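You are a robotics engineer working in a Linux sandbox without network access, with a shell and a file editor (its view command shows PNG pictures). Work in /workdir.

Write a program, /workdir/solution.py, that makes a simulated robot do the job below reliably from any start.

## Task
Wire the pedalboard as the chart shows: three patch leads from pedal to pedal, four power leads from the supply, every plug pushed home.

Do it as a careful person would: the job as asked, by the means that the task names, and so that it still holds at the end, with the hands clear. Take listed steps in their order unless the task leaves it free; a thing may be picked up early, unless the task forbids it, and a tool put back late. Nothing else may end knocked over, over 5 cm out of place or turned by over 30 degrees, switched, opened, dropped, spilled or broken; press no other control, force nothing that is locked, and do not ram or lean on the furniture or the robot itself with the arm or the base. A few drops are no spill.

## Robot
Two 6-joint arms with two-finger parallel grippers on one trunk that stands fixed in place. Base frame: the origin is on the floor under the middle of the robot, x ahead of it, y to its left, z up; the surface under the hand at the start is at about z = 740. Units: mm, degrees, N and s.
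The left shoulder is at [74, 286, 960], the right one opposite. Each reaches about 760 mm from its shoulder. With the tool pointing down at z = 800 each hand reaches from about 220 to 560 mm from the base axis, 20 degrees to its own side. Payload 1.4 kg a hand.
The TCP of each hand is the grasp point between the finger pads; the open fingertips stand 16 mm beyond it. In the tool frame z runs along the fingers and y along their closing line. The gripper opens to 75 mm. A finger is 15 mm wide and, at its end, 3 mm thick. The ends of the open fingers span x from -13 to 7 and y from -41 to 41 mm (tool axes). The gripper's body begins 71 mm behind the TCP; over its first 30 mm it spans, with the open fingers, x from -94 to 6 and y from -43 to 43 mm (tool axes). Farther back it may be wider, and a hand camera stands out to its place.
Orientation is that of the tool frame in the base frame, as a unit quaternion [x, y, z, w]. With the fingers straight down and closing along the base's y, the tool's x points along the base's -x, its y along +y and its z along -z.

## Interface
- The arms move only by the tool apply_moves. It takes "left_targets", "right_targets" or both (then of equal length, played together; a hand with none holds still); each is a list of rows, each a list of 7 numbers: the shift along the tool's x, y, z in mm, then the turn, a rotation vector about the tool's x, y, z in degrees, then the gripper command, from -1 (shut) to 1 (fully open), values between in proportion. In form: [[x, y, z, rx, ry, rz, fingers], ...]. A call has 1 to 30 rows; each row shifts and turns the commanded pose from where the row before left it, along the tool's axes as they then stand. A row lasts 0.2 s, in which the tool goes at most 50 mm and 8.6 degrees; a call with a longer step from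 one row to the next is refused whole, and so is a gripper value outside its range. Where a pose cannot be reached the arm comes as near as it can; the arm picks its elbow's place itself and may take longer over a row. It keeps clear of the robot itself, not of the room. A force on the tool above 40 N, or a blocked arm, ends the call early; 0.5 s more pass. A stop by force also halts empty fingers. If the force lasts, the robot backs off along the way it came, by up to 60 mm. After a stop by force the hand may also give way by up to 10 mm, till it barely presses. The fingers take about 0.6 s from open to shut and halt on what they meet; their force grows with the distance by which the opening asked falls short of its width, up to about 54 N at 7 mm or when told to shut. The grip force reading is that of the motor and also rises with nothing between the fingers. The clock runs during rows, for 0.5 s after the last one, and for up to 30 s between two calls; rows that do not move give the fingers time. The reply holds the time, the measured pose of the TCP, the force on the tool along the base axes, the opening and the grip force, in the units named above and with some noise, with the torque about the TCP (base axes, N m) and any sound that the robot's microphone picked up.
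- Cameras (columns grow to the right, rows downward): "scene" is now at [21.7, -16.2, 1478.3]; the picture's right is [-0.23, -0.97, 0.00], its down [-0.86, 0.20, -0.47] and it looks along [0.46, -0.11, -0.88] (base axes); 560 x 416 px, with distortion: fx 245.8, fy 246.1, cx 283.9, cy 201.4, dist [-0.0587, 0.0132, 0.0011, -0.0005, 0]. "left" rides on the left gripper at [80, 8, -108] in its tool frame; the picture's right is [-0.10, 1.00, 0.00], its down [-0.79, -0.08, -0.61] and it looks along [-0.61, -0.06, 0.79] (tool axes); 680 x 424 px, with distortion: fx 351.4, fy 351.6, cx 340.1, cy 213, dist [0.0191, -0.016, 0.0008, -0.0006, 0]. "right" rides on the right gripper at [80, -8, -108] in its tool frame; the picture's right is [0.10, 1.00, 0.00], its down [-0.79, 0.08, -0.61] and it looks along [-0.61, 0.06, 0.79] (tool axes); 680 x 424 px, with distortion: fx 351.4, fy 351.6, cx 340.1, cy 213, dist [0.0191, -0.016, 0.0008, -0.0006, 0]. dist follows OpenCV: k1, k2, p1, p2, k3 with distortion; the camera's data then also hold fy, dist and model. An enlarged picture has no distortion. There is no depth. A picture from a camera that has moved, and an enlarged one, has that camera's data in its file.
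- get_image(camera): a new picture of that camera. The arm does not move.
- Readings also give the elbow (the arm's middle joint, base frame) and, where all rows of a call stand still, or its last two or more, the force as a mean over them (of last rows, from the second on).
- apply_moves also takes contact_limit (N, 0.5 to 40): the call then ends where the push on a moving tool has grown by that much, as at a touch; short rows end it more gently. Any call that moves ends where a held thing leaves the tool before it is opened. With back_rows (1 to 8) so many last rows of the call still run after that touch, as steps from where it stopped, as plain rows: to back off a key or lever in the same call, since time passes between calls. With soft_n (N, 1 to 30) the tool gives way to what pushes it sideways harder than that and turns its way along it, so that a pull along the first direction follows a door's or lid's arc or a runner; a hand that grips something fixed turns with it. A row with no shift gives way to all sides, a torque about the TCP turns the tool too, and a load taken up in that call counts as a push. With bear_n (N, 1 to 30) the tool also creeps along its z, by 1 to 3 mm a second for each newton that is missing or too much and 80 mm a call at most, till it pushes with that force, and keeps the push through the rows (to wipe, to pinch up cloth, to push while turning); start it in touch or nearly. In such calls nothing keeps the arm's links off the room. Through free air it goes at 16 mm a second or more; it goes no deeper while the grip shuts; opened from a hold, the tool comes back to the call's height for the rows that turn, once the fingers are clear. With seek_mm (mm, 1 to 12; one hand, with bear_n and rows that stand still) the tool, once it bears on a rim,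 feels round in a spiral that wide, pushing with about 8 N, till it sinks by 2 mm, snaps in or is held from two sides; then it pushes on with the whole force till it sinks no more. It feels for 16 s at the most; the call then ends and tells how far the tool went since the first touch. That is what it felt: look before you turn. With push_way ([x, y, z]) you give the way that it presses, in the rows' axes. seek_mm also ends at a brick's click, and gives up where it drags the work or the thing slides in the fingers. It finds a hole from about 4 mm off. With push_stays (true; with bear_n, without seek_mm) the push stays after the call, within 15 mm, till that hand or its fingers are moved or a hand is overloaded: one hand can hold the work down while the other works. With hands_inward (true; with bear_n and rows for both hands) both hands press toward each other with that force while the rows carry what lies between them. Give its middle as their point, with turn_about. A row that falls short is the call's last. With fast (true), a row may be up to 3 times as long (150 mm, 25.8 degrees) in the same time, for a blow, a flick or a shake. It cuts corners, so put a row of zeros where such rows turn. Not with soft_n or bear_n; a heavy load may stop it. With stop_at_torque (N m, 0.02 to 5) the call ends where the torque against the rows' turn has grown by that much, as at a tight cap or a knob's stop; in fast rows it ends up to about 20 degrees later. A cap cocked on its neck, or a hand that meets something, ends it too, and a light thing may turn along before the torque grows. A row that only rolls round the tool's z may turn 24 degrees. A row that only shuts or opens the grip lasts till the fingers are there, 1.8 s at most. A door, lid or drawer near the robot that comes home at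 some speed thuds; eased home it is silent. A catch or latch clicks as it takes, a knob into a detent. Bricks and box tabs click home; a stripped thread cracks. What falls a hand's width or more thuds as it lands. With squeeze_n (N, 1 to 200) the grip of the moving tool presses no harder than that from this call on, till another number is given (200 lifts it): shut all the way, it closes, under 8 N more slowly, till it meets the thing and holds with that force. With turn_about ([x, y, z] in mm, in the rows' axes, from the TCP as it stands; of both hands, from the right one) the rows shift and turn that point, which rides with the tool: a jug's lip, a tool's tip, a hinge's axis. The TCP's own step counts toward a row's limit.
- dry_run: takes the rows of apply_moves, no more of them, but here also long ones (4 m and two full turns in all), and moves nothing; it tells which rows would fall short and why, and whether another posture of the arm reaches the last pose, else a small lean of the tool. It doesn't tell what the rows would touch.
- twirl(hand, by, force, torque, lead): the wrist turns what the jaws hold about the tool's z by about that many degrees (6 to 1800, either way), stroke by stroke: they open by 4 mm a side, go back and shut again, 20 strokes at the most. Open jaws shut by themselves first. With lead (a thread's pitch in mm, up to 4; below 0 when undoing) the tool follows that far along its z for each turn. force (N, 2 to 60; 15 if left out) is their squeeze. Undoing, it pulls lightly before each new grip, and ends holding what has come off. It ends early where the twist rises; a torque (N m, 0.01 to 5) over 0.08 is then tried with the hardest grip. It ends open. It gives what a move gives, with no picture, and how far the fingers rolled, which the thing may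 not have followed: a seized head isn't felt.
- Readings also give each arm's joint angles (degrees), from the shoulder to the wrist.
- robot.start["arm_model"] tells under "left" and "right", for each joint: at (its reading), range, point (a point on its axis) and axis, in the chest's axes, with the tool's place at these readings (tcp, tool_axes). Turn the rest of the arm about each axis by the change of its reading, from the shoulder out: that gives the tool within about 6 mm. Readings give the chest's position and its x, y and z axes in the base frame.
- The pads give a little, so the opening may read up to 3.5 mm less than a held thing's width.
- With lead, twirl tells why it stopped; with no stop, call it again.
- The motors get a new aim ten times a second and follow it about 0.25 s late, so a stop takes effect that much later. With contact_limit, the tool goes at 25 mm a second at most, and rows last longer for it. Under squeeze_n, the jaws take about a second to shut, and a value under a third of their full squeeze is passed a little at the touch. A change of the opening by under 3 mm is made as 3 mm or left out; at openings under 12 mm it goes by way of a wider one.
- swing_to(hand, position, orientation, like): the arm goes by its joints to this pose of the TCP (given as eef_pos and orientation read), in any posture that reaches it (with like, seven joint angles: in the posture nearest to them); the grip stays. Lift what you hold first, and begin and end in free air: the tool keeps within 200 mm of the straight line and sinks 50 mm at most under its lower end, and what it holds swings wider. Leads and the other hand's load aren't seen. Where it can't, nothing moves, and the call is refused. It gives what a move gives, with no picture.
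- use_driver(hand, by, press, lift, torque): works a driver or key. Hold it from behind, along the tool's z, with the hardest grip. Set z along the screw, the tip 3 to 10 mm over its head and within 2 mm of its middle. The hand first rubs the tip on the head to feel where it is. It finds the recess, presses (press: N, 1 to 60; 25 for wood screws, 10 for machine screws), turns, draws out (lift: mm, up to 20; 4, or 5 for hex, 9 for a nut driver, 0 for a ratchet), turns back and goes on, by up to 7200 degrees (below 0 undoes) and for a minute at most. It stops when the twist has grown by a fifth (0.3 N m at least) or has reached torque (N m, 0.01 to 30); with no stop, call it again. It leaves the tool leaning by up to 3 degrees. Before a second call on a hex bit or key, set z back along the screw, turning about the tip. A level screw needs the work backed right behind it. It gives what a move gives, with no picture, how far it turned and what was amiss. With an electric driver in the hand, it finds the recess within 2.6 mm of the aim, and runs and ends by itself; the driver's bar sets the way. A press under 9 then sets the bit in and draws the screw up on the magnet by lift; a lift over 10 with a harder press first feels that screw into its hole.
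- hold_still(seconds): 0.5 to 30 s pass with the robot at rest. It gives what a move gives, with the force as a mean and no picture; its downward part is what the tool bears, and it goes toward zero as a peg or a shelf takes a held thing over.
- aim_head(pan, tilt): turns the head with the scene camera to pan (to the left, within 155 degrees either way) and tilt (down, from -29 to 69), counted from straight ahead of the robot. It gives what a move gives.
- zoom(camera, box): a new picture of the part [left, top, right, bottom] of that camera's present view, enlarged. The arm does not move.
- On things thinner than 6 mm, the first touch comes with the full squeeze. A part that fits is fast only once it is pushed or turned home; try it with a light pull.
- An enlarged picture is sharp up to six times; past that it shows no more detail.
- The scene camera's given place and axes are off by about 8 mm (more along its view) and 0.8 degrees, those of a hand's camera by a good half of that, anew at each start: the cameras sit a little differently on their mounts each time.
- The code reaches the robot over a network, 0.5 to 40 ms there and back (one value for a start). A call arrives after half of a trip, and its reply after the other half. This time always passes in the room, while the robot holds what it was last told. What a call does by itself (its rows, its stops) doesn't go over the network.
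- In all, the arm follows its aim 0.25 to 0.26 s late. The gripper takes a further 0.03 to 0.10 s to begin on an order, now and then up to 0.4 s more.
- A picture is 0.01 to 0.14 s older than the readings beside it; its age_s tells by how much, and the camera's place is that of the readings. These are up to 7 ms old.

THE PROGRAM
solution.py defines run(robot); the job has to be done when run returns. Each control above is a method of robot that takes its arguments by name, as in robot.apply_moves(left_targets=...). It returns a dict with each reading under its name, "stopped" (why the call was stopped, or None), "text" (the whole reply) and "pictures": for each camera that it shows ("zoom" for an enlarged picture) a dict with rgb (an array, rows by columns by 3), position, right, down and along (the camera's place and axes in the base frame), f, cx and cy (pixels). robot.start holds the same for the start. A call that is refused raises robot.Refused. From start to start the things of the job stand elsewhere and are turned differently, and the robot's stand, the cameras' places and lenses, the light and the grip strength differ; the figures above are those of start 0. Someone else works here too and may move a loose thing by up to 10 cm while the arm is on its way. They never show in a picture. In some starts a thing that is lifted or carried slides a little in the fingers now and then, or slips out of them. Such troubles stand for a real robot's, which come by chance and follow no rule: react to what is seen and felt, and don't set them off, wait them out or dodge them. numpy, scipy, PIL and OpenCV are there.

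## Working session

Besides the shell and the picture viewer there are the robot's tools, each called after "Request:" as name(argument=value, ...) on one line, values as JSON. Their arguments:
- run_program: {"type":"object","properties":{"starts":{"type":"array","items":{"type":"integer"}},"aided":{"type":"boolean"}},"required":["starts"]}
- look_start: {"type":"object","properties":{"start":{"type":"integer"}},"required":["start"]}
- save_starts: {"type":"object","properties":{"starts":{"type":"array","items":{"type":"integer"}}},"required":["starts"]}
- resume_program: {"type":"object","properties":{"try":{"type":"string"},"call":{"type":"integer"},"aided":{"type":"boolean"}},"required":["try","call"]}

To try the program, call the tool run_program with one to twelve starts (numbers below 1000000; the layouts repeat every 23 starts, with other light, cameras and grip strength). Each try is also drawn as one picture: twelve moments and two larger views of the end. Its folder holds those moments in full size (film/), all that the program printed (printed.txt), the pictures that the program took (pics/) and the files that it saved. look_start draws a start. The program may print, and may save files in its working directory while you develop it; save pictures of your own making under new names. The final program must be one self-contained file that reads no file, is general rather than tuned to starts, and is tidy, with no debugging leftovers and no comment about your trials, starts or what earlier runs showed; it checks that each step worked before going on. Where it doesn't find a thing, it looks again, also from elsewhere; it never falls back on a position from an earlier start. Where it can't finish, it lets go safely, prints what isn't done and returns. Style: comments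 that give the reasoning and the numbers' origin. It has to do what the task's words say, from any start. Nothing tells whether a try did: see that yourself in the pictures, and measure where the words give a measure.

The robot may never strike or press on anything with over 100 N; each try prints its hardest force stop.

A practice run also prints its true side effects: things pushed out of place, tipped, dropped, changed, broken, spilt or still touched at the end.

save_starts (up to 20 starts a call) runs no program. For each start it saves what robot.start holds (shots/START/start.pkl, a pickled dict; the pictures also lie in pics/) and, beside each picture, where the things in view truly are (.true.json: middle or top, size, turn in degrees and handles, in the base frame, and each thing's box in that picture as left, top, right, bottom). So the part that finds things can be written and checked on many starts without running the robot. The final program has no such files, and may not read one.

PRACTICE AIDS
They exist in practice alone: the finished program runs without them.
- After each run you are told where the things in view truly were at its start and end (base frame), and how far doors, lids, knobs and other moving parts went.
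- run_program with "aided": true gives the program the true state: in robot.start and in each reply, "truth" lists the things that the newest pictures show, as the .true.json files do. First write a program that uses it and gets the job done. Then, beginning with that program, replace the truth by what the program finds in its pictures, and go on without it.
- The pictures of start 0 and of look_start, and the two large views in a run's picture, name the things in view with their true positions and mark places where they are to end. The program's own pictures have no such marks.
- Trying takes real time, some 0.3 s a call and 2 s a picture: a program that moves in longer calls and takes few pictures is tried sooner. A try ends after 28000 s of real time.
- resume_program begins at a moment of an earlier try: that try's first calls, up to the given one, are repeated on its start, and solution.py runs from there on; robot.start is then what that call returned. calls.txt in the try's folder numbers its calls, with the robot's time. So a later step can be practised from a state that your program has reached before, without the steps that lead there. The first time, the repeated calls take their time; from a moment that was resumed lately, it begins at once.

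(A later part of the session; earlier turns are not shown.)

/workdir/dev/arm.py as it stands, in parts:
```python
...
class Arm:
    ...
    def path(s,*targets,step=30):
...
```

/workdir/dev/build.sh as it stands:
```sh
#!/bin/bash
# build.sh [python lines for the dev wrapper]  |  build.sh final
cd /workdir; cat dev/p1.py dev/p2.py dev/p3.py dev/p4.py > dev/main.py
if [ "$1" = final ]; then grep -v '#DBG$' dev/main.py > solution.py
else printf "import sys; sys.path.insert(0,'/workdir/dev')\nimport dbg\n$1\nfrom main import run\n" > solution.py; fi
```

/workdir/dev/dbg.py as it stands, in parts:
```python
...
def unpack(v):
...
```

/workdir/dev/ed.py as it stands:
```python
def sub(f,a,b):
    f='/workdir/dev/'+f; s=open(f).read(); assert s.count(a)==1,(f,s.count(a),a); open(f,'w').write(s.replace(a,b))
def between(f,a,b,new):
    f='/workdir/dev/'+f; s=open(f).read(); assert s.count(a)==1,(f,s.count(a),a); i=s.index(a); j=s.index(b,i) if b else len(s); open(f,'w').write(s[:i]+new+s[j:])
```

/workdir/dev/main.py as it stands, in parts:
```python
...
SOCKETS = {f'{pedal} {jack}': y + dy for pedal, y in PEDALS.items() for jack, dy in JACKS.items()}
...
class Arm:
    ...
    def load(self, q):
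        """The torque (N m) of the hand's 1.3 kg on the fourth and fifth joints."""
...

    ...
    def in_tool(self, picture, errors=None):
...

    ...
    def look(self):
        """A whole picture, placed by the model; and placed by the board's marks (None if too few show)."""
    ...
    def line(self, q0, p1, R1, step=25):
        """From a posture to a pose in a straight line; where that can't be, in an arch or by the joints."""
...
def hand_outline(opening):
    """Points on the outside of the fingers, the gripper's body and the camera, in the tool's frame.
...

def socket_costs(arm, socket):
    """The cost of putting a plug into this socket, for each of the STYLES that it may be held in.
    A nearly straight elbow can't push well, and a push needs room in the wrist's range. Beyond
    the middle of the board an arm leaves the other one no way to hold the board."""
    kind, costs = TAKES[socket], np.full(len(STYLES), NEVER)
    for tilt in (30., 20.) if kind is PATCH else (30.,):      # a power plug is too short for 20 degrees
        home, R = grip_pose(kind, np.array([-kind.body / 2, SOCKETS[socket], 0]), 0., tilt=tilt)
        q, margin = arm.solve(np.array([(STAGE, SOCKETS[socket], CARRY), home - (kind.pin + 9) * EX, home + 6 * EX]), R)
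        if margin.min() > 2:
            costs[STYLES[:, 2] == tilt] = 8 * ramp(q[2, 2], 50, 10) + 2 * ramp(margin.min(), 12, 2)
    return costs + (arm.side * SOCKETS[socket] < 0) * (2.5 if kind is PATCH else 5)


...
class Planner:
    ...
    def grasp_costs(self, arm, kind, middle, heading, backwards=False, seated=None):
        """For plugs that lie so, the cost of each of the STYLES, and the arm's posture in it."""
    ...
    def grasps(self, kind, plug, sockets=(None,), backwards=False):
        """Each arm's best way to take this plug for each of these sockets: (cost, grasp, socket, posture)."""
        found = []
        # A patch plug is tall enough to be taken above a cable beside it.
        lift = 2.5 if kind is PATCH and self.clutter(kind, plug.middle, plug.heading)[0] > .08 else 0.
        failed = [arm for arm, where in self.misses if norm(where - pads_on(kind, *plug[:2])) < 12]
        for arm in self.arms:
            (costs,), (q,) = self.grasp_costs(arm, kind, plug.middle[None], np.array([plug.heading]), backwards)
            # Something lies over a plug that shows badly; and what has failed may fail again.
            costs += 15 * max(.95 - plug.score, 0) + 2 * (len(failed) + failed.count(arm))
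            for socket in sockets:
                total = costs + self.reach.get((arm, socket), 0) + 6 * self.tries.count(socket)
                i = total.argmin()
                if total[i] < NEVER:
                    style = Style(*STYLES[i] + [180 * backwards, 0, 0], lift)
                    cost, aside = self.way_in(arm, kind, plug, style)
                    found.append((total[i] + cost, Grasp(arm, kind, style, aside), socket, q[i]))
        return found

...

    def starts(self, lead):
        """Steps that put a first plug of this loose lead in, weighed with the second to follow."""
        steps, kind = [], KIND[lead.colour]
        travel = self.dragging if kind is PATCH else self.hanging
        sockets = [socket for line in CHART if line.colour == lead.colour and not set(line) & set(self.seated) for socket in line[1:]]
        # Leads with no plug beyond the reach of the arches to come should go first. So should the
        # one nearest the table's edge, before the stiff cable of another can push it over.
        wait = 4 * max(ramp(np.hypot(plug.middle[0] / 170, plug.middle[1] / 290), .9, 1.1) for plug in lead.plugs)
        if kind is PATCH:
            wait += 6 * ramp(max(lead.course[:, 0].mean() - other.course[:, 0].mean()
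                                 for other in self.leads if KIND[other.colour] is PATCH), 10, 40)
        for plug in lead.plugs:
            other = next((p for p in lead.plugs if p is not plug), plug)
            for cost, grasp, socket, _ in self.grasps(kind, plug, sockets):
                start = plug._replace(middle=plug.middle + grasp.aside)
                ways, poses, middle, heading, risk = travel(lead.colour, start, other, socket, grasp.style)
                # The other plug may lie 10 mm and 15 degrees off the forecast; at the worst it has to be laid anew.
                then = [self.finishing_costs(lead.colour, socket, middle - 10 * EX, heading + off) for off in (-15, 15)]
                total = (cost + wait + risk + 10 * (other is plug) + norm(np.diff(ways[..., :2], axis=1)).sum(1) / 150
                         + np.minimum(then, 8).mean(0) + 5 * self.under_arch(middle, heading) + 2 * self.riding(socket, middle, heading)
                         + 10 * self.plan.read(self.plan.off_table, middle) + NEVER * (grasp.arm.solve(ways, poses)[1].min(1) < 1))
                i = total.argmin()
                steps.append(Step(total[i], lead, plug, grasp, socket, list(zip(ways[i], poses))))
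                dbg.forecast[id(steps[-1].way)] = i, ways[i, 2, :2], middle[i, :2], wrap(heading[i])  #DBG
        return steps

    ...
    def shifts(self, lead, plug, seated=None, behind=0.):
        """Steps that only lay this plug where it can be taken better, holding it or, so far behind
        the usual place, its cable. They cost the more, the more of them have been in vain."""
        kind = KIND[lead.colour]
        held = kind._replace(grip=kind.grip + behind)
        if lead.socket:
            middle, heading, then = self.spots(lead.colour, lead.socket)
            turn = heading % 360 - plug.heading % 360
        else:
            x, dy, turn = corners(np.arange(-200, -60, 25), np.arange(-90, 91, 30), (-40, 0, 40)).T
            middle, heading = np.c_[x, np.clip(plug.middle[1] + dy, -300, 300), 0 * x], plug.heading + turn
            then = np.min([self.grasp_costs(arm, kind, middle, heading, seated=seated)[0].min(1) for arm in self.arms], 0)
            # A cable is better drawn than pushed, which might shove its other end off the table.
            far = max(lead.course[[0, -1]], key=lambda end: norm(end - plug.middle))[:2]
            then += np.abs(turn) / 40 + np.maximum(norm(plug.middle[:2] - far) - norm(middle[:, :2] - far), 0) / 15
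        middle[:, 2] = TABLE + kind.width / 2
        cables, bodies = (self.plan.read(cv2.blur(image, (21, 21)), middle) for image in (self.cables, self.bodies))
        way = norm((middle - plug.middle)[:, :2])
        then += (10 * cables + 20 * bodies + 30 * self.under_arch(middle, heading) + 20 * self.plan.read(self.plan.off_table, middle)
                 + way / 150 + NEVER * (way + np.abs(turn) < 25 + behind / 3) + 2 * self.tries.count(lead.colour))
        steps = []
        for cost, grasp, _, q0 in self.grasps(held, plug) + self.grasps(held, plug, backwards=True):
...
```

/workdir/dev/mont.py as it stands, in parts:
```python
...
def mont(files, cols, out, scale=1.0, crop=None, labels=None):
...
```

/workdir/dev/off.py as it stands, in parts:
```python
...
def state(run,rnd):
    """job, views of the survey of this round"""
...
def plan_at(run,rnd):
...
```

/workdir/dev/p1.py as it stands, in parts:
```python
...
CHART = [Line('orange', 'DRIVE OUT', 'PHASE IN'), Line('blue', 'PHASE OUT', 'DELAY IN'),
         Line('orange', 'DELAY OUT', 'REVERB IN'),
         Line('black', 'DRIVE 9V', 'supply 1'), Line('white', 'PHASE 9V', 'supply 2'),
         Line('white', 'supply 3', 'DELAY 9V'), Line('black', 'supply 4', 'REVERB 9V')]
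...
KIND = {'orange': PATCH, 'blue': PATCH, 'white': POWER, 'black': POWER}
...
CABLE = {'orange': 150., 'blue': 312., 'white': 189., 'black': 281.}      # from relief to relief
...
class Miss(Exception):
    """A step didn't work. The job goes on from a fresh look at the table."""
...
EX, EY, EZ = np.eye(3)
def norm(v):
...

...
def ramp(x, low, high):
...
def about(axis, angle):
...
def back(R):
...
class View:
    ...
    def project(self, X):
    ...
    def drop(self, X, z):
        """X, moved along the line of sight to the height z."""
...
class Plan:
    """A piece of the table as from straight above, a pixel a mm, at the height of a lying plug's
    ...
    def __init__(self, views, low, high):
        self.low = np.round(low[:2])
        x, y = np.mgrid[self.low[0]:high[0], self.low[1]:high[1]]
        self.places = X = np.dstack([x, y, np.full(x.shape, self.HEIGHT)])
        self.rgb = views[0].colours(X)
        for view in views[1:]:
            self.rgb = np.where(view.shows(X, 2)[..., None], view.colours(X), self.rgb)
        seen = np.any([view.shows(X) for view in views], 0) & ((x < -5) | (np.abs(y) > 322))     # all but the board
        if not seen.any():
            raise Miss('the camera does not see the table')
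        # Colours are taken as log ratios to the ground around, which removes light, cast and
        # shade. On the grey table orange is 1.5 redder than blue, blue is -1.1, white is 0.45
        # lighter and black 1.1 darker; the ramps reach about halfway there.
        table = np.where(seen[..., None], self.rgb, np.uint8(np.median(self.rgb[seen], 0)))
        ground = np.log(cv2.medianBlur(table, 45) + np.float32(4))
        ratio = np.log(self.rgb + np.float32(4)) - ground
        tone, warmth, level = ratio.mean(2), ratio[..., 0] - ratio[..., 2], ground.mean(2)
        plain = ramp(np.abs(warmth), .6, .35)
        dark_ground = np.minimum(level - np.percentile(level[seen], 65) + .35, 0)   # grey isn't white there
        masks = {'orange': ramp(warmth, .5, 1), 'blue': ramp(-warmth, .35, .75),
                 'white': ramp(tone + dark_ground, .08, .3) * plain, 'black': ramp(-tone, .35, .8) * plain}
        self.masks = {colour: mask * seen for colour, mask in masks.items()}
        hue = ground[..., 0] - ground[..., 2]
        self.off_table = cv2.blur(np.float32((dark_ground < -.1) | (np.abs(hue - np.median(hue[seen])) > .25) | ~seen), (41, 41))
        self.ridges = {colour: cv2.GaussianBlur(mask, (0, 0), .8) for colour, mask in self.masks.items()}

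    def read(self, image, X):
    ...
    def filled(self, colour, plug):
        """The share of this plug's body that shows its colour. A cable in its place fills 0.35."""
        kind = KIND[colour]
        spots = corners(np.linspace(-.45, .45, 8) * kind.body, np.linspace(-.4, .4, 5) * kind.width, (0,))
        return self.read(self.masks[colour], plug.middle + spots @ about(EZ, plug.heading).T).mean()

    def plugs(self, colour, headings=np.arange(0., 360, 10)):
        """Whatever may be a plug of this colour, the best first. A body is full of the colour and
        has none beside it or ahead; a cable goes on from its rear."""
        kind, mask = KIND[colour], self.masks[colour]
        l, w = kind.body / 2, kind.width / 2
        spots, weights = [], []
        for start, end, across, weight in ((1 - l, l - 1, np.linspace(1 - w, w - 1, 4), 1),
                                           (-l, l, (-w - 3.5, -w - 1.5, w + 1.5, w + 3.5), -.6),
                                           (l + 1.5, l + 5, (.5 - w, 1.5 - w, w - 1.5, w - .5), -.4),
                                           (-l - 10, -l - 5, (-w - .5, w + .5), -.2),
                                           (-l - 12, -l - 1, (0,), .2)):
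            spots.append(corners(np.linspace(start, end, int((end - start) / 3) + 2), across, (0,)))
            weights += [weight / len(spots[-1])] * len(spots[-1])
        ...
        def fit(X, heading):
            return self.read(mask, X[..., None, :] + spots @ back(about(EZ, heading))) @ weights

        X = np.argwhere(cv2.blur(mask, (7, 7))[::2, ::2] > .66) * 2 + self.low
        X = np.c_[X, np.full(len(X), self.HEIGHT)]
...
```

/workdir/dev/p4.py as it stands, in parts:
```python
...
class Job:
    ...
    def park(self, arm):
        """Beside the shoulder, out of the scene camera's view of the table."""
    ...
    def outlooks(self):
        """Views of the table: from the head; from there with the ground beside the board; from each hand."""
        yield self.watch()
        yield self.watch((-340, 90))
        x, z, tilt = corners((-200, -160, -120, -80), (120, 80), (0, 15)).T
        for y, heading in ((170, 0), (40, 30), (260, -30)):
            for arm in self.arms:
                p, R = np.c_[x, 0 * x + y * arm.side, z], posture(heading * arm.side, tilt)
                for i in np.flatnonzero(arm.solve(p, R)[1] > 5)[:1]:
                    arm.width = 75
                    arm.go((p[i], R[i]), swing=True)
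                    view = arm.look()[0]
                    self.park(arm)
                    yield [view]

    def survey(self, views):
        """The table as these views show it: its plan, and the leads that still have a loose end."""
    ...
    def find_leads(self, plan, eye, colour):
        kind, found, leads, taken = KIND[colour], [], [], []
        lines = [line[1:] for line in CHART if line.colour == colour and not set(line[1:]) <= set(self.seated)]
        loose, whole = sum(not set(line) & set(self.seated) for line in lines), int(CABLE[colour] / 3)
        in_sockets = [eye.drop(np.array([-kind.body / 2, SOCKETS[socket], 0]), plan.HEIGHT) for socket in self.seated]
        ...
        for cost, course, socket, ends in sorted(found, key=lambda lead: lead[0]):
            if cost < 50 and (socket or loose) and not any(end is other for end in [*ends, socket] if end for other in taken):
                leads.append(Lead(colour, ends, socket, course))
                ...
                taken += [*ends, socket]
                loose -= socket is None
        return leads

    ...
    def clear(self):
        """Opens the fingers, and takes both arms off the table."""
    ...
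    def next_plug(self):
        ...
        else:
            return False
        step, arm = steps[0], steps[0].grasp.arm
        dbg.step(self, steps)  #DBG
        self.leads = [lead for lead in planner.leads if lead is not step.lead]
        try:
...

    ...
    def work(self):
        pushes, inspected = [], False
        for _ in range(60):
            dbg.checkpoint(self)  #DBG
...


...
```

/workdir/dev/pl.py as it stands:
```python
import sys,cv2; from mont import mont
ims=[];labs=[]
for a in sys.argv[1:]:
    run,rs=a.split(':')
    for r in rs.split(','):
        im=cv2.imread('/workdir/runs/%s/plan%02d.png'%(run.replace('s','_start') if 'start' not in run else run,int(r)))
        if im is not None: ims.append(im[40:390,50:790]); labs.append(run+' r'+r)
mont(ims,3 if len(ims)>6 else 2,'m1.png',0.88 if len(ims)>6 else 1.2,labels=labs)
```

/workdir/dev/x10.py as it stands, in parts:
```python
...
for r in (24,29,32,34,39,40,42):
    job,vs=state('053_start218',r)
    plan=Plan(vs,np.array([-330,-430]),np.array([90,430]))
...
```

View /workdir/dev/m1.png

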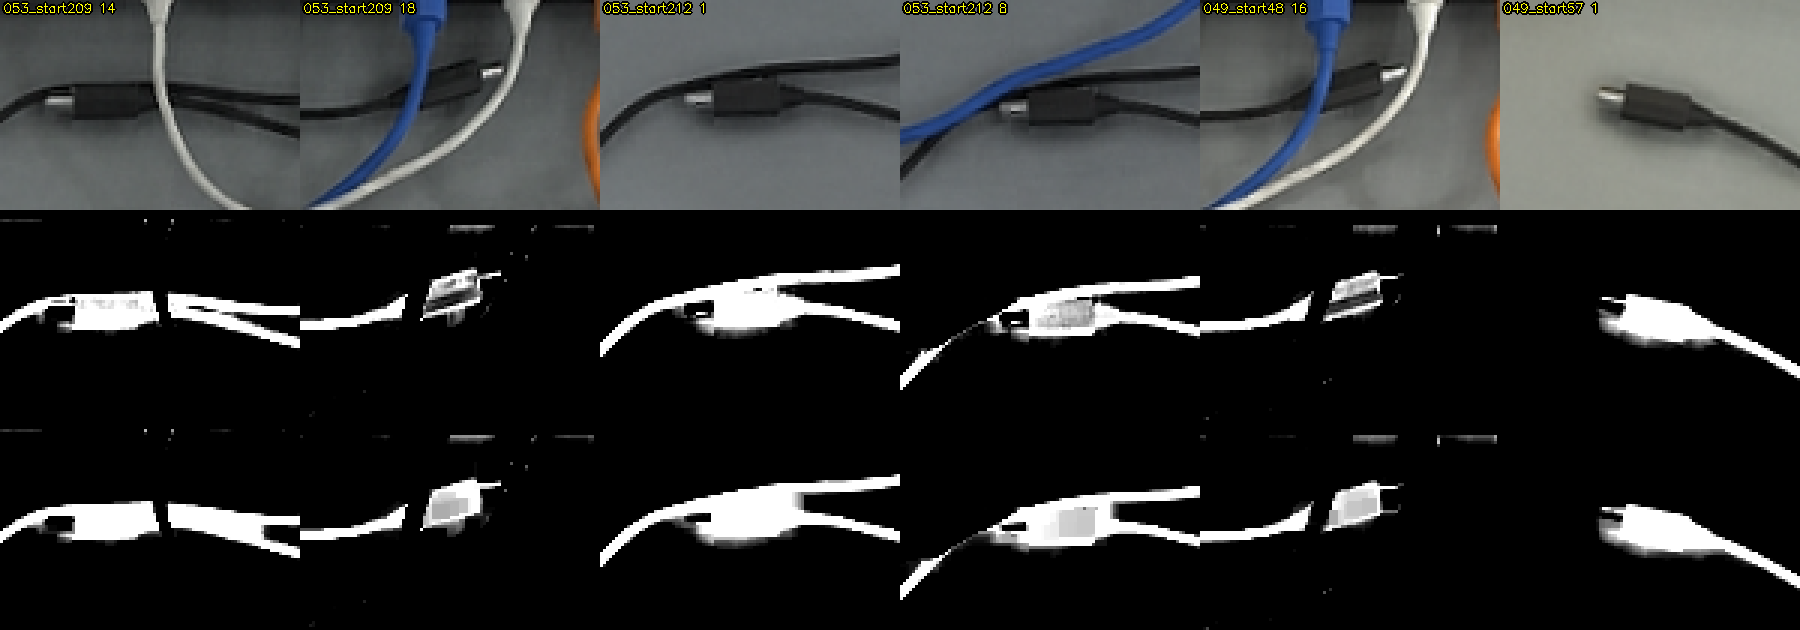

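```bash
cd /workdir/dev && cat > x12.py <<'E'
from off import *
for run,r,c in (('053_start209',14,(-35,-34)),('053_start212',1,(-95,-45)),('053_start212',8,(-96,-40)),('049_start57',1,(-68,95)),('053_start209',18,(-28,-122)),('049_start48',16,(-29,-121)),('053_start218',24,(-151,291)),('053_start218',34,(-215,275)),('053_start218',41,(-215,295)),('053_start218',20,(-176,-193)),('049_start57',28,(-210,307)),('053_start210',1,(-42,-266))):
    job,vs=state(run,r)
    plan=Plan(vs,np.array([-330,-430]),np.array([90,430]))
    m=plan.masks['black']
    ground=np.log(cv2.medianBlur(plan.rgb,45)+np.float32(4)); tone=(np.log(plan.rgb+np.float32(4))-ground).mean(2)
    cl=cv2.morphologyEx(np.float32(m),cv2.MORPH_CLOSE,np.ones((5,5)))
    i,j=(np.array(c)-plan.low).astype(int)
    cut=lambda a:a[i-10:i+10,j-10:j+10]
    k=(cut(cl)-cut(m))>.4
    print(run,r,k.sum(),np.round(100*np.percentile(-cut(tone)[k],(10,30,50,70,90))) if k.any() else '')
E
python x12.py
```

```text
053_start209 14 16 [27. 37. 42. 48. 51.]
053_start212 1 36 [32. 34. 36. 43. 55.]
053_start212 8 27 [20. 31. 37. 47. 55.]
049_start57 1 30 [-29. -13.   5.  25.  43.]
053_start209 18 78 [39. 42. 44. 49. 56.]
049_start48 16 61 [40. 43. 44. 45. 48.]
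053_start218 24 95 [27. 33. 37. 44. 52.]
053_start218 34 56 [27. 30. 33. 36. 39.]
053_start218 41 95 [20. 22. 25. 30. 44.]
053_start218 20 98 [24. 26. 29. 34. 46.]
049_start57 28 93 [12. 16. 19. 24. 46.]
053_start210 1 48 [39. 42. 44. 47. 48.]
```

```bash
cd /workdir/dev && python - <<'E'
from ed import sub
sub('p1.py',"""        self.masks = {colour: mask * seen for colour, mask in masks.items()}
""","""        self.masks = {colour: mask * seen for colour, mask in masks.items()}
        # One face of a black plug may shine, as a stripe 4 mm wide that is barely darker than the ground.
        stripes = cv2.morphologyEx(self.masks['black'], cv2.MORPH_CLOSE, np.ones((5, 5))) * ramp(-tone, 0, .25)
        self.solids = dict(self.masks, black=np.maximum(self.masks['black'], .85 * stripes))
""")
sub('p1.py',"""        return self.read(self.masks[colour], plug.middle + spots @ about(EZ, plug.heading).T).mean()""",
"""        return self.read(self.solids[colour], plug.middle + spots @ about(EZ, plug.heading).T).mean()""")
sub('p1.py',"kind, mask = KIND[colour], self.masks[colour]\n        l, w","kind, mask, solid = KIND[colour], self.masks[colour], self.solids[colour]\n        l, w")
sub('p1.py',"""            return self.read(mask, X[..., None, :] + spots @ back(about(EZ, heading))) @ weights

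        X = np.argwhere(cv2.blur(mask, (7, 7))""","""            X = X[..., None, :] + spots @ back(about(EZ, heading))
            return self.read(solid, X) @ np.maximum(weights, 0) + self.read(mask, X) @ np.minimum(weights, 0)

        X = np.argwhere(cv2.blur(solid, (7, 7))""")
E
./build.sh "dbg.STOP=70"; cat > x11.py <<'E'
from off import *
import sys,re
dbg.log=lambda *a:None
def show(L): return [(l.socket,[(int(p.middle[0]),int(p.middle[1]),round(p.heading),round(float(p.score),2)) for p in l.plugs]) for l in L]
out=[]
for run,r,a,_ in pickle.load(open('x11_%s.pkl'%sys.argv[1],'rb')):
    job,vs=state(run,r)
    plan=Plan(vs,np.array([-330,-430]),np.array([90,430]))
    out.append((run,r,a,show(job.find_leads(plan,vs[0],'black'))))
pickle.dump(out,open('x11b_%s.pkl'%sys.argv[1],'wb'))
E
python x11.py 053 & python x11.py 049; wait; cat > x13.py <<'E'
import pickle,numpy as np
O=pickle.load(open('x11b_053.pkl','rb'))+pickle.load(open('x11b_049.pkl','rb'))
same=0;ds=[]
for run,r,a,b in O:
    A=[p for l in a for p in l[1]];B=[p for l in b for p in l[1]]
    def near(p,Q): return [q for q in Q if np.hypot(p[0]-q[0],p[1]-q[1])<5 and abs((p[2]-q[2]+180)%360-180)<25]
    lost=[p for p in A if not near(p,B)]; new=[p for p in B if not near(p,A)]
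    if lost or new: print(run,r,'lost',lost,'new',new)
    else: same+=1
print(len(O),same)
E
python x13.py
```

```text
053_start209 18 lost [] new [(-28, -122, -72, 0.77)]
053_start210 1 lost [(-42, -260, -73, 0.66)] new [(-42, -266, -79, 0.94)]
053_start212 1 lost [(-99, -35, 98, 0.78)] new [(-94, -35, 82, 0.78)]
053_start212 8 lost [(-95, -35, 81, 0.67)] new [(-96, -23, 110, 0.7)]
053_start212 16 lost [(-74, -118, -70, 0.98)] new [(-163, 172, 105, 0.92), (-84, -83, -81, 0.57)]
053_start218 10 lost [] new [(-99, 303, 116, 0.9)]
053_start218 18 lost [] new [(-151, 291, 143, 0.86), (-91, 70, -140, 0.65)]
053_start218 19 lost [] new [(-151, 291, 142, 0.89), (-91, 70, -141, 0.66)]
053_start218 20 lost [(-184, -174, -82, 0.67), (-143, 287, 138, 0.63)] new [(-176, -193, -70, 0.97), (-151, 291, 142, 0.88)]
053_start218 21 lost [(-144, 287, 138, 0.62)] new [(-151, 291, 142, 0.89)]
053_start218 22 lost [(-144, 287, 138, 0.62)] new [(-151, 291, 142, 0.88)]
053_start218 23 lost [(-144, 287, 138, 0.62)] new [(-151, 291, 142, 0.88)]
053_start218 24 lost [(-144, 287, 138, 0.62)] new [(-151, 291, 142, 0.9)]
053_start218 25 lost [(-143, 287, 138, 0.62)] new [(-151, 291, 142, 0.88)]
053_start218 41 lost [(-210, 295, 148, 0.61)] new [(-215, 295, 154, 0.84)]
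049_start37 12 lost [(-115, 23, -87, 0.88)] new [(-114, 18, -84, 0.89)]
049_start48 16 lost [] new [(-29, -121, -72, 0.75)]
049_start57 16 lost [] new [(-156, 292, 157, 0.88), (-73, 104, -136, 0.68)]
049_start57 18 lost [] new [(-155, 292, 157, 0.89)]
049_start57 20 lost [] new [(-156, 296, 156, 0.89), (-99, 86, -139, 0.81)]
049_start57 22 lost [] new [(-156, 296, 156, 0.9), (-99, 86, -139, 0.81)]
049_start57 24 lost [(-68, 141, -131, 0.64)] new [(-75, 122, -112, 0.69)]
049_start57 26 lost [] new [(-159, 313, 163, 0.91), (-77, 122, -119, 0.79)]
049_start57 28 lost [(-191, 297, 139, 0.61)] new [(-211, 307, 151, 0.83)]
246 222
```

```bash
cd /workdir/dev && python pl.py 053s212:16,17; python - <<'E'
from off import *
plan_at('053_start212',16)
E
```

```text
 lead black None 34 (([-164.0 172.0] 105 0.92) ([-84.0 -84.0] -81 0.57))
## 053_start212 16 0.6 1.5
 step 11.21 black [-163.7 172.4] 104.92 left (-16.00 0.00 30.00 0.00) [10.0 0.0] DRIVE 9V (22 [-130.0 74.4] [-197.8 71.9] -99.14)
    or 11.86 black [-163.7 172.4] 104.92 left (-16.00 0.00 30.00 0.00) [10.0 0.0] supply 1 (6 [-80.0 213.6] [-137.8 214.8] 66.24)
    or 17.36 black [-84.3 -83.7] -80.80 left (0.00 0.00 30.00 0.00) [-43.3 25.0] DRIVE 9V (22 [-130.0 74.4] [-197.8 71.9] -99.14)
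```

View /workdir/dev/m1.png

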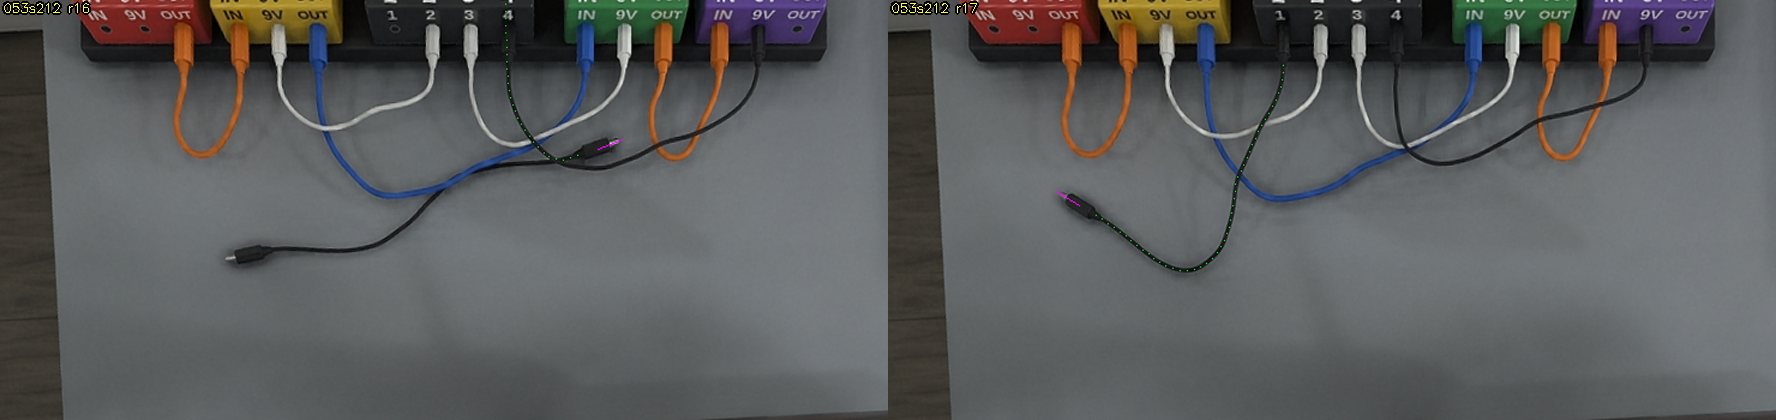

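```bash
cd /workdir/dev && python - <<'E'
from ed import sub
# both ends of a lead may be known without its course
sub('p4.py',"loose, whole = sum(not set(line) & set(self.seated) for line in lines), int(CABLE[colour] / 3)",
 "loose_ends, whole = 2 * sum(not set(line) & set(self.seated) for line in lines), int(CABLE[colour] / 3)")
sub('p4.py',"if cost < 50 and (socket or loose) and not any(end is other for end in [*ends, socket] if end for other in taken):",
 "used = any(end is other for end in [*ends, socket] if end for other in taken)\n            if cost < 50 and not used and (socket or len(ends) <= loose_ends):")
sub('p4.py',"                loose -= socket is None\n","                loose_ends -= 0 if socket else len(ends)\n")
# fingers out of the hand's views
sub('p4.py',"""                    view = arm.look()[0]
                    self.park(arm)
                    yield [view]
""","""                    view = arm.look()[0]
                    view.rgb = without_fingers(arm.in_tool(arm.wide))
                    self.park(arm)
                    yield [view]
""")
sub('p3.py',"""def socket_costs(arm, socket):""",'''def without_fingers(view):
    """A hand camera's picture with the wide open fingers painted over, lest a tip pass for a black plug."""
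    outline, hidden = hand_outline(80), np.zeros(view.rgb.shape[:2], np.uint8)
    for side in (1, -1):
        outside = outline[(outline[:, 2] > -55) & (side * outline[:, 1] > 0)]
        finger = np.r_[outside, outside * [1, 0, 1] + 37 * side * EY]
        cv2.fillConvexPoly(hidden, cv2.convexHull(np.int32(view.project(finger))), 1)
    return cv2.inpaint(view.rgb, cv2.dilate(hidden, np.ones((15, 15))), 3, cv2.INPAINT_TELEA)


def socket_costs(arm, socket):''')
# failures
sub('p3.py',"2 * (len(failed) + failed.count(arm))","2. ** (len(failed) + failed.count(arm)) - 1")
sub('p4.py',"""        else:
            return False
        step, arm""","""        else:
            if not self.misses:
                return False
            self.misses.clear()
            raise Miss('only steps that have failed before are left')
        step, arm""")
sub('p4.py',"for _ in range(60):","for _ in range(100):")
# laying a loose lead's plug
sub('p3.py',"""        sockets = [socket for line in CHART if line.colour == lead.colour and not set(line) & set(self.seated) for socket in line[1:]]
""","")
sub('p3.py',"self.grasps(kind, plug, sockets):\n                start","self.grasps(kind, plug, self.free(lead.colour)):\n                start")
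sub('p3.py',"""    def starts(self, lead):""",'''    def free(self, colour):
        """The sockets that a loose lead of this colour may go to."""
        return [socket for line in CHART if line.colour == colour and not set(line) & set(self.seated) for socket in line[1:]]

    def starts(self, lead):''')
sub('p3.py',"np.arange(-90, 91, 30), (-40, 0, 40)).T","np.arange(-90, 91, 30), (-75, -40, 0, 40, 75)).T")
sub('p3.py',"""            then = np.min([self.grasp_costs(arm, kind, middle, heading, seated=seated)[0].min(1) for arm in self.arms], 0)
""","""            then = np.min([self.grasp_costs(arm, kind, middle, heading, seated=seated)[0]
                           + np.min([self.reach[arm, socket] for socket in self.free(lead.colour)], 0) for arm in self.arms], (0, 2))
""")
E
./build.sh "dbg.STOP=70"; python - <<'E'
from off import *
for r in (10,11,12,13,29,30,31,32,33,39,41): plan_at('053_start218',r)
for run,r in (('053_start212',16),('053_start209',18),('053_start209',19),('053_start207',18),('053_start207',19)): plan_at(run,r)
E
```

```text
 lead orange PHASE IN 3 (([-82.0 305.0] 84 1.04))
 lead white None 3 (([-133.0 -32.0] 74 1.19) ([-184.0 -245.0] -103 1.16))
 lead white None 22 (([46.0 361.0] 61 1.18) ([-56.0 168.0] -117 1.14))
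 lead black None 13 (([-134.0 -216.0] -101 1.04) ([-70.0 80.0] 70 0.84))
 lead black None 49 (([-100.0 303.0] 116 0.90))
## 053_start218 10 1.7 0.1
 step 2.77 orange [-81.6 305.3] 83.86 left (0.00 0.00 20.00 2.50) [0.0 0.0] DRIVE OUT 
 lead orange PHASE IN 2 (([-82.0 305.0] 83 1.05))
 lead white None 3 (([-133.0 -32.0] 75 1.19) ([-184.0 -245.0] -103 1.16))
 lead white None 22 (([46.0 361.0] 61 1.18) ([-56.0 168.0] -117 1.14))
 lead black None 13 (([-134.0 -216.0] -101 1.04) ([-70.0 80.0] 70 0.83))
## 053_start218 11 1.6 0.5
 step 5.56 orange [-81.5 305.0] 83.24 left (0.00 0.00 20.00 2.50) [0.0 0.0] DRIVE OUT 
    or 22.55 orange [-81.5 305.0] 83.24 right (0.00 0.00 45.00 0.00) [0.0 0.0] None ([-128.1 284.0 -24.8] 105.00)
    or 23.95 orange [-81.5 305.0] 83.24 left (180.00 0.00 30.00 0.00) [0.0 0.0] None ([-132.1 299.0 -23.8] -75.00)
 lead orange PHASE IN 2 (([-82.0 305.0] 83 1.05))
 lead white None 3 (([-133.0 -32.0] 74 1.19) ([-184.0 -245.0] -103 1.16))
 lead white None 22 (([46.0 361.0] 61 1.18) ([-56.0 168.0] -117 1.14))
 lead black None 12 (([-134.0 -216.0] -101 1.05) ([-70.0 80.0] 71 0.83))
## 053_start218 12 1.3 1.0
 step 17.55 orange [-81.6 305.0] 83.15 left (0.00 0.00 20.00 2.50) [0.0 0.0] DRIVE OUT 
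    or 23.29 orange [-77.9 309.1] 76.00 right TUG 51.00 (0.00 0.00 30.00 0.00) [0.0 0.0] None ([-120.1 254.1 -23.8] 105.00)
    or 23.29 orange [-77.9 309.1] 76.00 left TUG 51.00 (180.00 0.00 30.00 0.00) [0.0 0.0] None ([-123.5 266.7 -23.8] -75.00)
 lead orange PHASE IN 3 (([-82.0 305.0] 83 1.05))
 lead white None 3 (([-133.0 -32.0] 75 1.19) ([-184.0 -245.0] -102 1.16))
 lead white None 23 (([46.0 361.0] 61 1.18) ([-56.0 168.0] -117 1.14))
 lead black None 13 (([-134.0 -216.0] -101 1.04) ([-70.0 80.0] 72 0.81))
## 053_start218 13 1.8 1.3
 step 23.18 orange [-78.0 308.1] 76.00 right TUG 51.00 (0.00 0.00 30.00 0.00) [0.0 0.0] None ([-120.1 254.1 -23.8] 105.00)
    or 23.18 orange [-78.0 308.1] 76.00 left TUG 51.00 (180.00 0.00 30.00 0.00) [0.0 0.0] None ([-123.5 266.7 -23.8] -75.00)
    or 24.11 orange [-80.9 308.7] 79.33 right TUG 66.00 (0.00 0.00 30.00 0.00) [0.0 0.0] None ([-116.2 239.6 -23.8] 105.00)
 lead black None 19 (([-65.0 120.0] -114 1.03) ([-160.0 312.0] 176 0.83))
## 053_start218 29 0.8 1.3
 step 13.90 black [-65.5 119.8] -114.08 left (0.00 25.00 30.00 0.00) [-34.6 20.0] DRIVE 9V (22 [-130.0 74.4] [-197.8 71.9] -99.14)
    or 15.95 black [-65.5 119.8] -114.08 left (0.00 25.00 30.00 0.00) [-34.6 20.0] supply 1 (6 [-80.0 213.6] [-137.8 214.8] 66.24)
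 lead black None 20 (([-65.0 121.0] -119 0.97) ([-160.0 312.0] 176 0.84))
## 053_start218 30 0.9 1.3
 step 16.96 black [-65.2 121.3] -118.85 left (0.00 25.00 30.00 0.00) [-34.6 20.0] DRIVE 9V (22 [-130.0 74.4] [-197.8 71.9] -99.14)
    or 18.99 black [-65.2 121.3] -118.85 left (0.00 25.00 30.00 0.00) [-34.6 20.0] supply 1 (6 [-80.0 213.6] [-137.8 214.8] 66.24)
 lead black None 20 (([-64.0 120.0] -116 1.00) ([-161.0 312.0] 176 0.84))
## 053_start218 31 0.7 8.1
 step 19.05 black [-160.9 312.0] 175.62 left (180.00 0.00 30.00 0.00) [0.0 0.0] None ([-200.7 297.9 -23.8] 70.62)
    or 20.09 black [-160.9 312.0] 175.62 right (188.00 0.00 30.00 0.00) [0.0 0.0] None ([-199.9 297.6 -23.8] 78.62)
    or 24.29 black [-64.4 119.5] -115.81 right (180.00 0.00 45.00 0.00) [-34.6 20.0] None ([-152.1 85.3 -24.8] 64.19)
 lead black None 21 (([-67.0 119.0] -104 1.01) ([-211.0 285.0] 172 0.85))
## 053_start218 32 0.6 8.3
 step 21.93 black [-210.9 285.1] 172.04 left (180.00 0.00 0.00 0.00) [0.0 0.0] None ([-199.9 300.2 -23.8] 67.04)
    or 26.48 black [-66.8 118.7] -103.93 right (172.00 0.00 30.00 0.00) [-34.6 20.0] None ([-151.4 56.8 -23.8] 68.07)
    or 27.92 black [-66.8 118.7] -103.93 left (0.00 15.00 30.00 0.00) [-34.6 20.0] DRIVE 9V (22 [-130.0 74.4] [-197.8 71.9] -99.14)
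 lead black None 19 (([-68.0 118.0] -109 1.08) ([-208.0 287.0] 170 0.88))
## 053_start218 33 0.6 8.7
 step 22.00 black [-208.4 286.9] 169.96 left (180.00 0.00 0.00 0.00) [0.0 0.0] None ([-199.9 300.2 -23.8] 64.96)
    or 27.87 black [-208.4 286.9] 169.96 right (0.00 0.00 0.00 0.00) [0.0 0.0] None ([-194.7 250.6 -23.8] 129.96)
    or 29.28 black [-67.7 118.4] -108.62 right (180.00 0.00 30.00 0.00) [-34.6 20.0] None ([-150.7 56.2 -23.8] 71.38)
 lead black None 47 (([-184.0 309.0] 134 0.98))
## 053_start218 39 0.6 3.8
 step 23.36 black [-184.3 309.3] 134.10 left (180.00 0.00 30.00 0.00) [0.0 0.0] None ([-198.8 281.3 -23.8] -120.90)
    or 25.16 black [-184.3 309.3] 134.10 right (0.00 15.00 30.00 0.00) [0.0 0.0] None ([-208.2 271.7 -22.0] 59.10)
    or 25.21 black [-184.3 309.3] 134.10 right (0.00 15.00 30.00 0.00) [0.0 0.0] supply 1 (6 [-80.0 213.6] [-137.8 214.8] 66.24)
 lead black None 27 (([-215.0 296.0] 154 0.84) ([-61.0 126.0] -104 0.62))
## 053_start218 41 0.7 46.6
 step 25.68 black [-215.1 295.8] 154.24 right (0.00 15.00 30.00 0.00) [0.0 0.0] supply 1 (6 [-80.0 213.6] [-137.8 214.8] 66.24)
    or 31.06 black [-215.1 295.8] 154.24 left (180.00 0.00 0.00 0.00) [0.0 0.0] None ([-199.8 266.0 -23.8] 49.24)
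    or 31.65 black [-214.2 305.8] 138.24 left TUG 60.50 (180.00 0.00 30.00 0.00) [0.0 0.0] None ([-194.5 261.4 -23.8] -116.76)
 lead black None 34 (([-164.0 172.0] 105 0.92) ([-84.0 -84.0] -81 0.57))
## 053_start212 16 0.5 1.7
 step 11.21 black [-163.7 172.4] 104.92 left (-16.00 0.00 30.00 0.00) [10.0 0.0] DRIVE 9V (22 [-130.0 74.4] [-197.8 71.9] -99.14)
    or 11.86 black [-163.7 172.4] 104.92 left (-16.00 0.00 30.00 0.00) [10.0 0.0] supply 1 (6 [-80.0 213.6] [-137.8 214.8] 66.24)
    or 17.36 black [-84.3 -83.7] -80.80 left (0.00 0.00 30.00 0.00) [-43.3 25.0] DRIVE 9V (22 [-130.0 74.4] [-197.8 71.9] -99.14)
 lead black None 14 (([-71.0 181.0] 101 0.94) ([-28.0 -123.0] -72 0.77))
## 053_start209 18 1.1 5.8
 step 21.14 black [-71.3 181.1] 100.63 right (0.00 15.00 30.00 0.00) [-50.0 0.0] supply 1 (4 [-80.0 171.4] [-134.5 170.8] 53.81)
    or 21.72 black [-71.3 181.1] 100.63 left (180.00 0.00 30.00 0.00) [-50.0 0.0] None ([-73.9 273.0 -23.8] -119.37)
    or 23.52 black [-71.3 181.1] 100.63 right (0.00 15.00 30.00 0.00) [-50.0 0.0] None ([-83.0 263.2 -22.0] 60.63)
 lead black None 10 (([-35.0 -97.0] -69 1.01) ([-128.0 189.0] 98 0.95))
## 053_start209 19 0.9 6.5
 step 20.92 black [-127.7 189.4] 98.08 right (0.00 0.00 30.00 0.00) [10.0 -17.3] supply 1 (10 [-105.0 129.3] [-163.6 130.9] 68.90)
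    or 21.17 black [-127.7 189.4] 98.08 right (0.00 0.00 30.00 0.00) [10.0 -17.3] None ([-105.7 240.3 -23.8] 58.08)
    or 21.17 black [-127.7 189.4] 98.08 left (180.00 0.00 30.00 0.00) [10.0 -17.3] None ([-98.8 251.3 -23.8] -121.92)
 lead white None 42 (([-89.0 -292.0] -92 1.13))
## 053_start207 18 0.6 7.4
 step 20.24 white [-89.5 -291.9] -92.30 right (0.00 0.00 30.00 0.00) [0.0 0.0] None ([-124.6 -281.1 -23.8] -92.30)
    or 20.89 white [-89.5 -291.9] -92.30 right (180.00 0.00 20.00 0.00) [0.0 0.0] None ([-125.2 -295.6 -23.8] 87.70)
    or 27.31 white [-89.5 -291.9] -92.30 right (0.00 0.00 30.00 0.00) [0.0 0.0] supply 2 (16 [-130.0 43.3] [-210.6 36.9] 151.27)
 lead white None 41 (([-128.0 -294.0] -92 1.18))
## 053_start207 19 0.6 4.2
 step 22.31 white [-128.2 -294.0] -92.25 right (0.00 0.00 30.00 0.00) [0.0 0.0] None ([-174.6 -283.3 -23.8] -92.25)
    or 23.29 white [-128.2 -294.0] -92.25 right (180.00 0.00 20.00 0.00) [0.0 0.0] None ([-75.1 -303.7 -23.8] 87.75)
    or 27.30 white [-128.2 -294.0] -92.25 right (0.00 0.00 30.00 0.00) [0.0 0.0] supply 2 (16 [-130.0 43.3] [-210.6 36.9] 151.27)
```

```bash
cd /workdir/dev && python - <<'E'
from off import *
ims=[]
for r in (34,37):
    job,vs=state('053_start218',r); arm=job.arms[0]
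    v=arm.in_tool(arm.wide); v.rgb=vs[0].rgb; ims.append(v.rgb[...,::-1].copy())
    vs[0].rgb=without_fingers(v); ims.append(vs[0].rgb[...,::-1].copy())
    plan,leads=job.survey(vs); print([(p.middle[:2].round(),round(p.heading),round(p.score,2)) for p in plan.plugs('black')])
mont(ims,2,'m1.png')
E
```

```text
[(array([-215.,  276.]), 158, 0.86), (array([-66., 118.]), -116, 0.78), (array([  55., -340.]), -6, 0.71), (array([  -8., -330.]), 169, 0.67), (array([  27., -336.]), -11, 0.63), (array([ -8., 150.]), 92, 0.62)]
[(array([-214.,  276.]), 158, 0.86), (array([  56., -340.]), -7, 0.7), (array([ -10., -330.]), 169, 0.66), (array([  14., -334.]), 169, 0.65), (array([-55., 100.]), -103, 0.72)]
```

View /workdir/dev/m1.png

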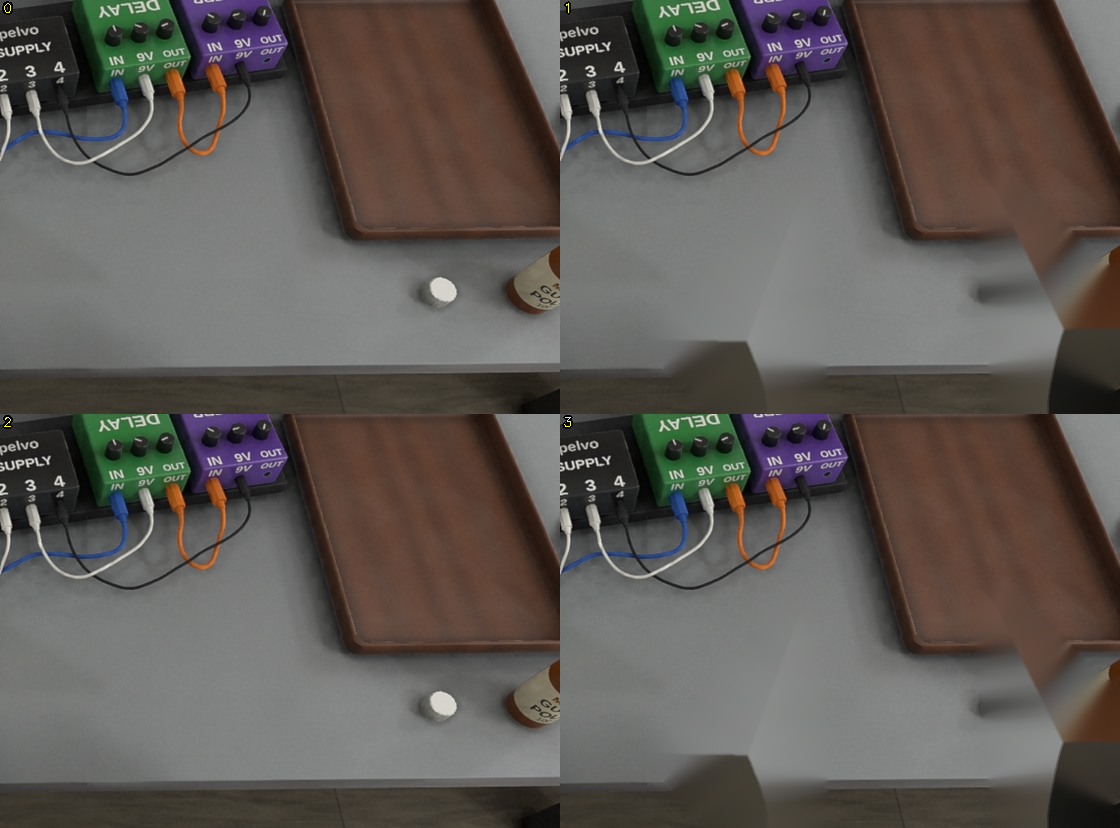

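```bash
cd /workdir/dev && cat > x14.py <<'E'
from off import *
import sys
dbg.log=lambda *a:None
out=[]
for run,r,a,_ in pickle.load(open('x11_%s.pkl'%sys.argv[1],'rb'))[::2]:
    job,vs=state(run,r)
    plan=Plan(vs,np.array([-330,-430]),np.array([90,430]))
    for c in ('black','white'):
        lines=[l[1:] for l in CHART if l.colour==c]; n=sum(s not in job.seated for l in lines for s in l)
        L=job.find_leads(plan,vs[0],c); P=[p for l in L for p in l.plugs]
        if n and len(P)==n:
            ins=[vs[0].drop(np.array([-10,SOCKETS[s],0]),plan.HEIGHT) for s in job.seated]
            for p in plan.plugs(c):
                if p.score>.72 and all(norm(p.middle-q.middle)>3 for q in P) and all(norm(p.middle-q)>12 for q in ins): print(run,r,c,p.middle[:2].round(),round(p.heading),round(p.score,2))
E
python x14.py 053 > a.txt & python x14.py 049 > b.txt; wait; cat a.txt b.txt | sort -k8 -n | awk '{print $NF, $0}' | sort -rn | cut -d' ' -f2- | head -30
python - <<'E'
from off import *
import re
ims=[]
for r in (34,37):
    job,_=state('053_start218',r); arm=job.arms[0]
    d='/workdir/runs/053_start218/'; blk=[b for b in open(d+'log.txt').read().split('== round ') if b.startswith(f'{r} ')][0]
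    n=[x for x in re.findall(r'<d(\d+)>',blk) if os.path.exists(d+'d%s_survey.pkl'%x)][-1]
    vs=[dbg.unpack(v) for v in pickle.load(open(d+'d%s_survey.pkl'%n,'rb'))[0]]
    v=arm.in_tool(arm.wide); v.rgb=vs[0].rgb; ims.append(v.rgb[...,::-1].copy())
    vs[0].rgb=without_fingers(v); ims.append(vs[0].rgb[...,::-1].copy())
    plan,leads=job.survey(vs); print([(p.middle[:2].round(),round(p.heading),round(p.score,2)) for p in plan.plugs('black')])
mont(ims,2,'m1.png')
E
```

```text
053_start212 16 black [ -74. -118.] -70 0.98
053_start216 10 black [-155.  225.] 81 0.94
053_start209 8 black [-36. -41.] -93 0.89
053_start209 4 black [-36. -41.] -93 0.89
053_start209 12 black [-330. -307.] -167 0.89
053_start209 16 black [-36. -34.] 68 0.88
053_start209 12 black [-36. -41.] -93 0.88
053_start209 1 black [-36. -40.] -93 0.88
049_start48 6 black [-36. -41.] -93 0.88
049_start48 14 black [-36. -34.] 68 0.88
049_start48 2 black [-36. -39.] -92 0.86
049_start48 10 black [-36. -39.] -92 0.86
053_start209 16 black [-328. -306.] -169 0.85
049_start48 10 white [-294. -350.] 112 0.85
053_start216 2 black [ 64. 379.] -97 0.84
053_start216 10 black [ 64. 379.] -97 0.84
053_start209 4 black [-328. -306.] -169 0.84
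049_start48 6 white [-295. -351.] 113 0.84
049_start40 6 black [ 28. 409.] -95 0.84
049_start37 2 black [ 13. 385.] -94 0.84
053_start216 14 black [ 64. 379.] -97 0.83
053_start211 6 black [  89. -399.] 11 0.83
053_start211 2 black [  89. -399.] 10 0.83
053_start211 16 black [  89. -399.] 11 0.83
049_start48 2 white [-294. -350.] 112 0.83
049_start37 6 black [ 13. 385.] -94 0.83
049_start37 18 black [ 13. 385.] -94 0.83
049_start37 14 black [ 13. 385.] -94 0.83
049_start37 10 black [ 13. 385.] -94 0.83
049_start32 4 black [ 61. 378.] -99 0.83
 lead black None 38 (([-215.0 273.0] 169 0.85) ([-10.0 145.0] -95 0.63))
[(array([-66., 115.]), -112, 1.02), (array([ -4., 424.]), -100, 0.86), (array([-215.,  273.]), 169, 0.85), (array([ -10., -162.]), 93, 0.66), (array([-10., 145.]), -95, 0.63)]
[(array([ -6., 424.]), -101, 0.85), (array([-216.,  273.]), 170, 0.84), (array([ -10., -162.]), 92, 0.68), (array([ -9., 151.]), 98, 0.65)]
```

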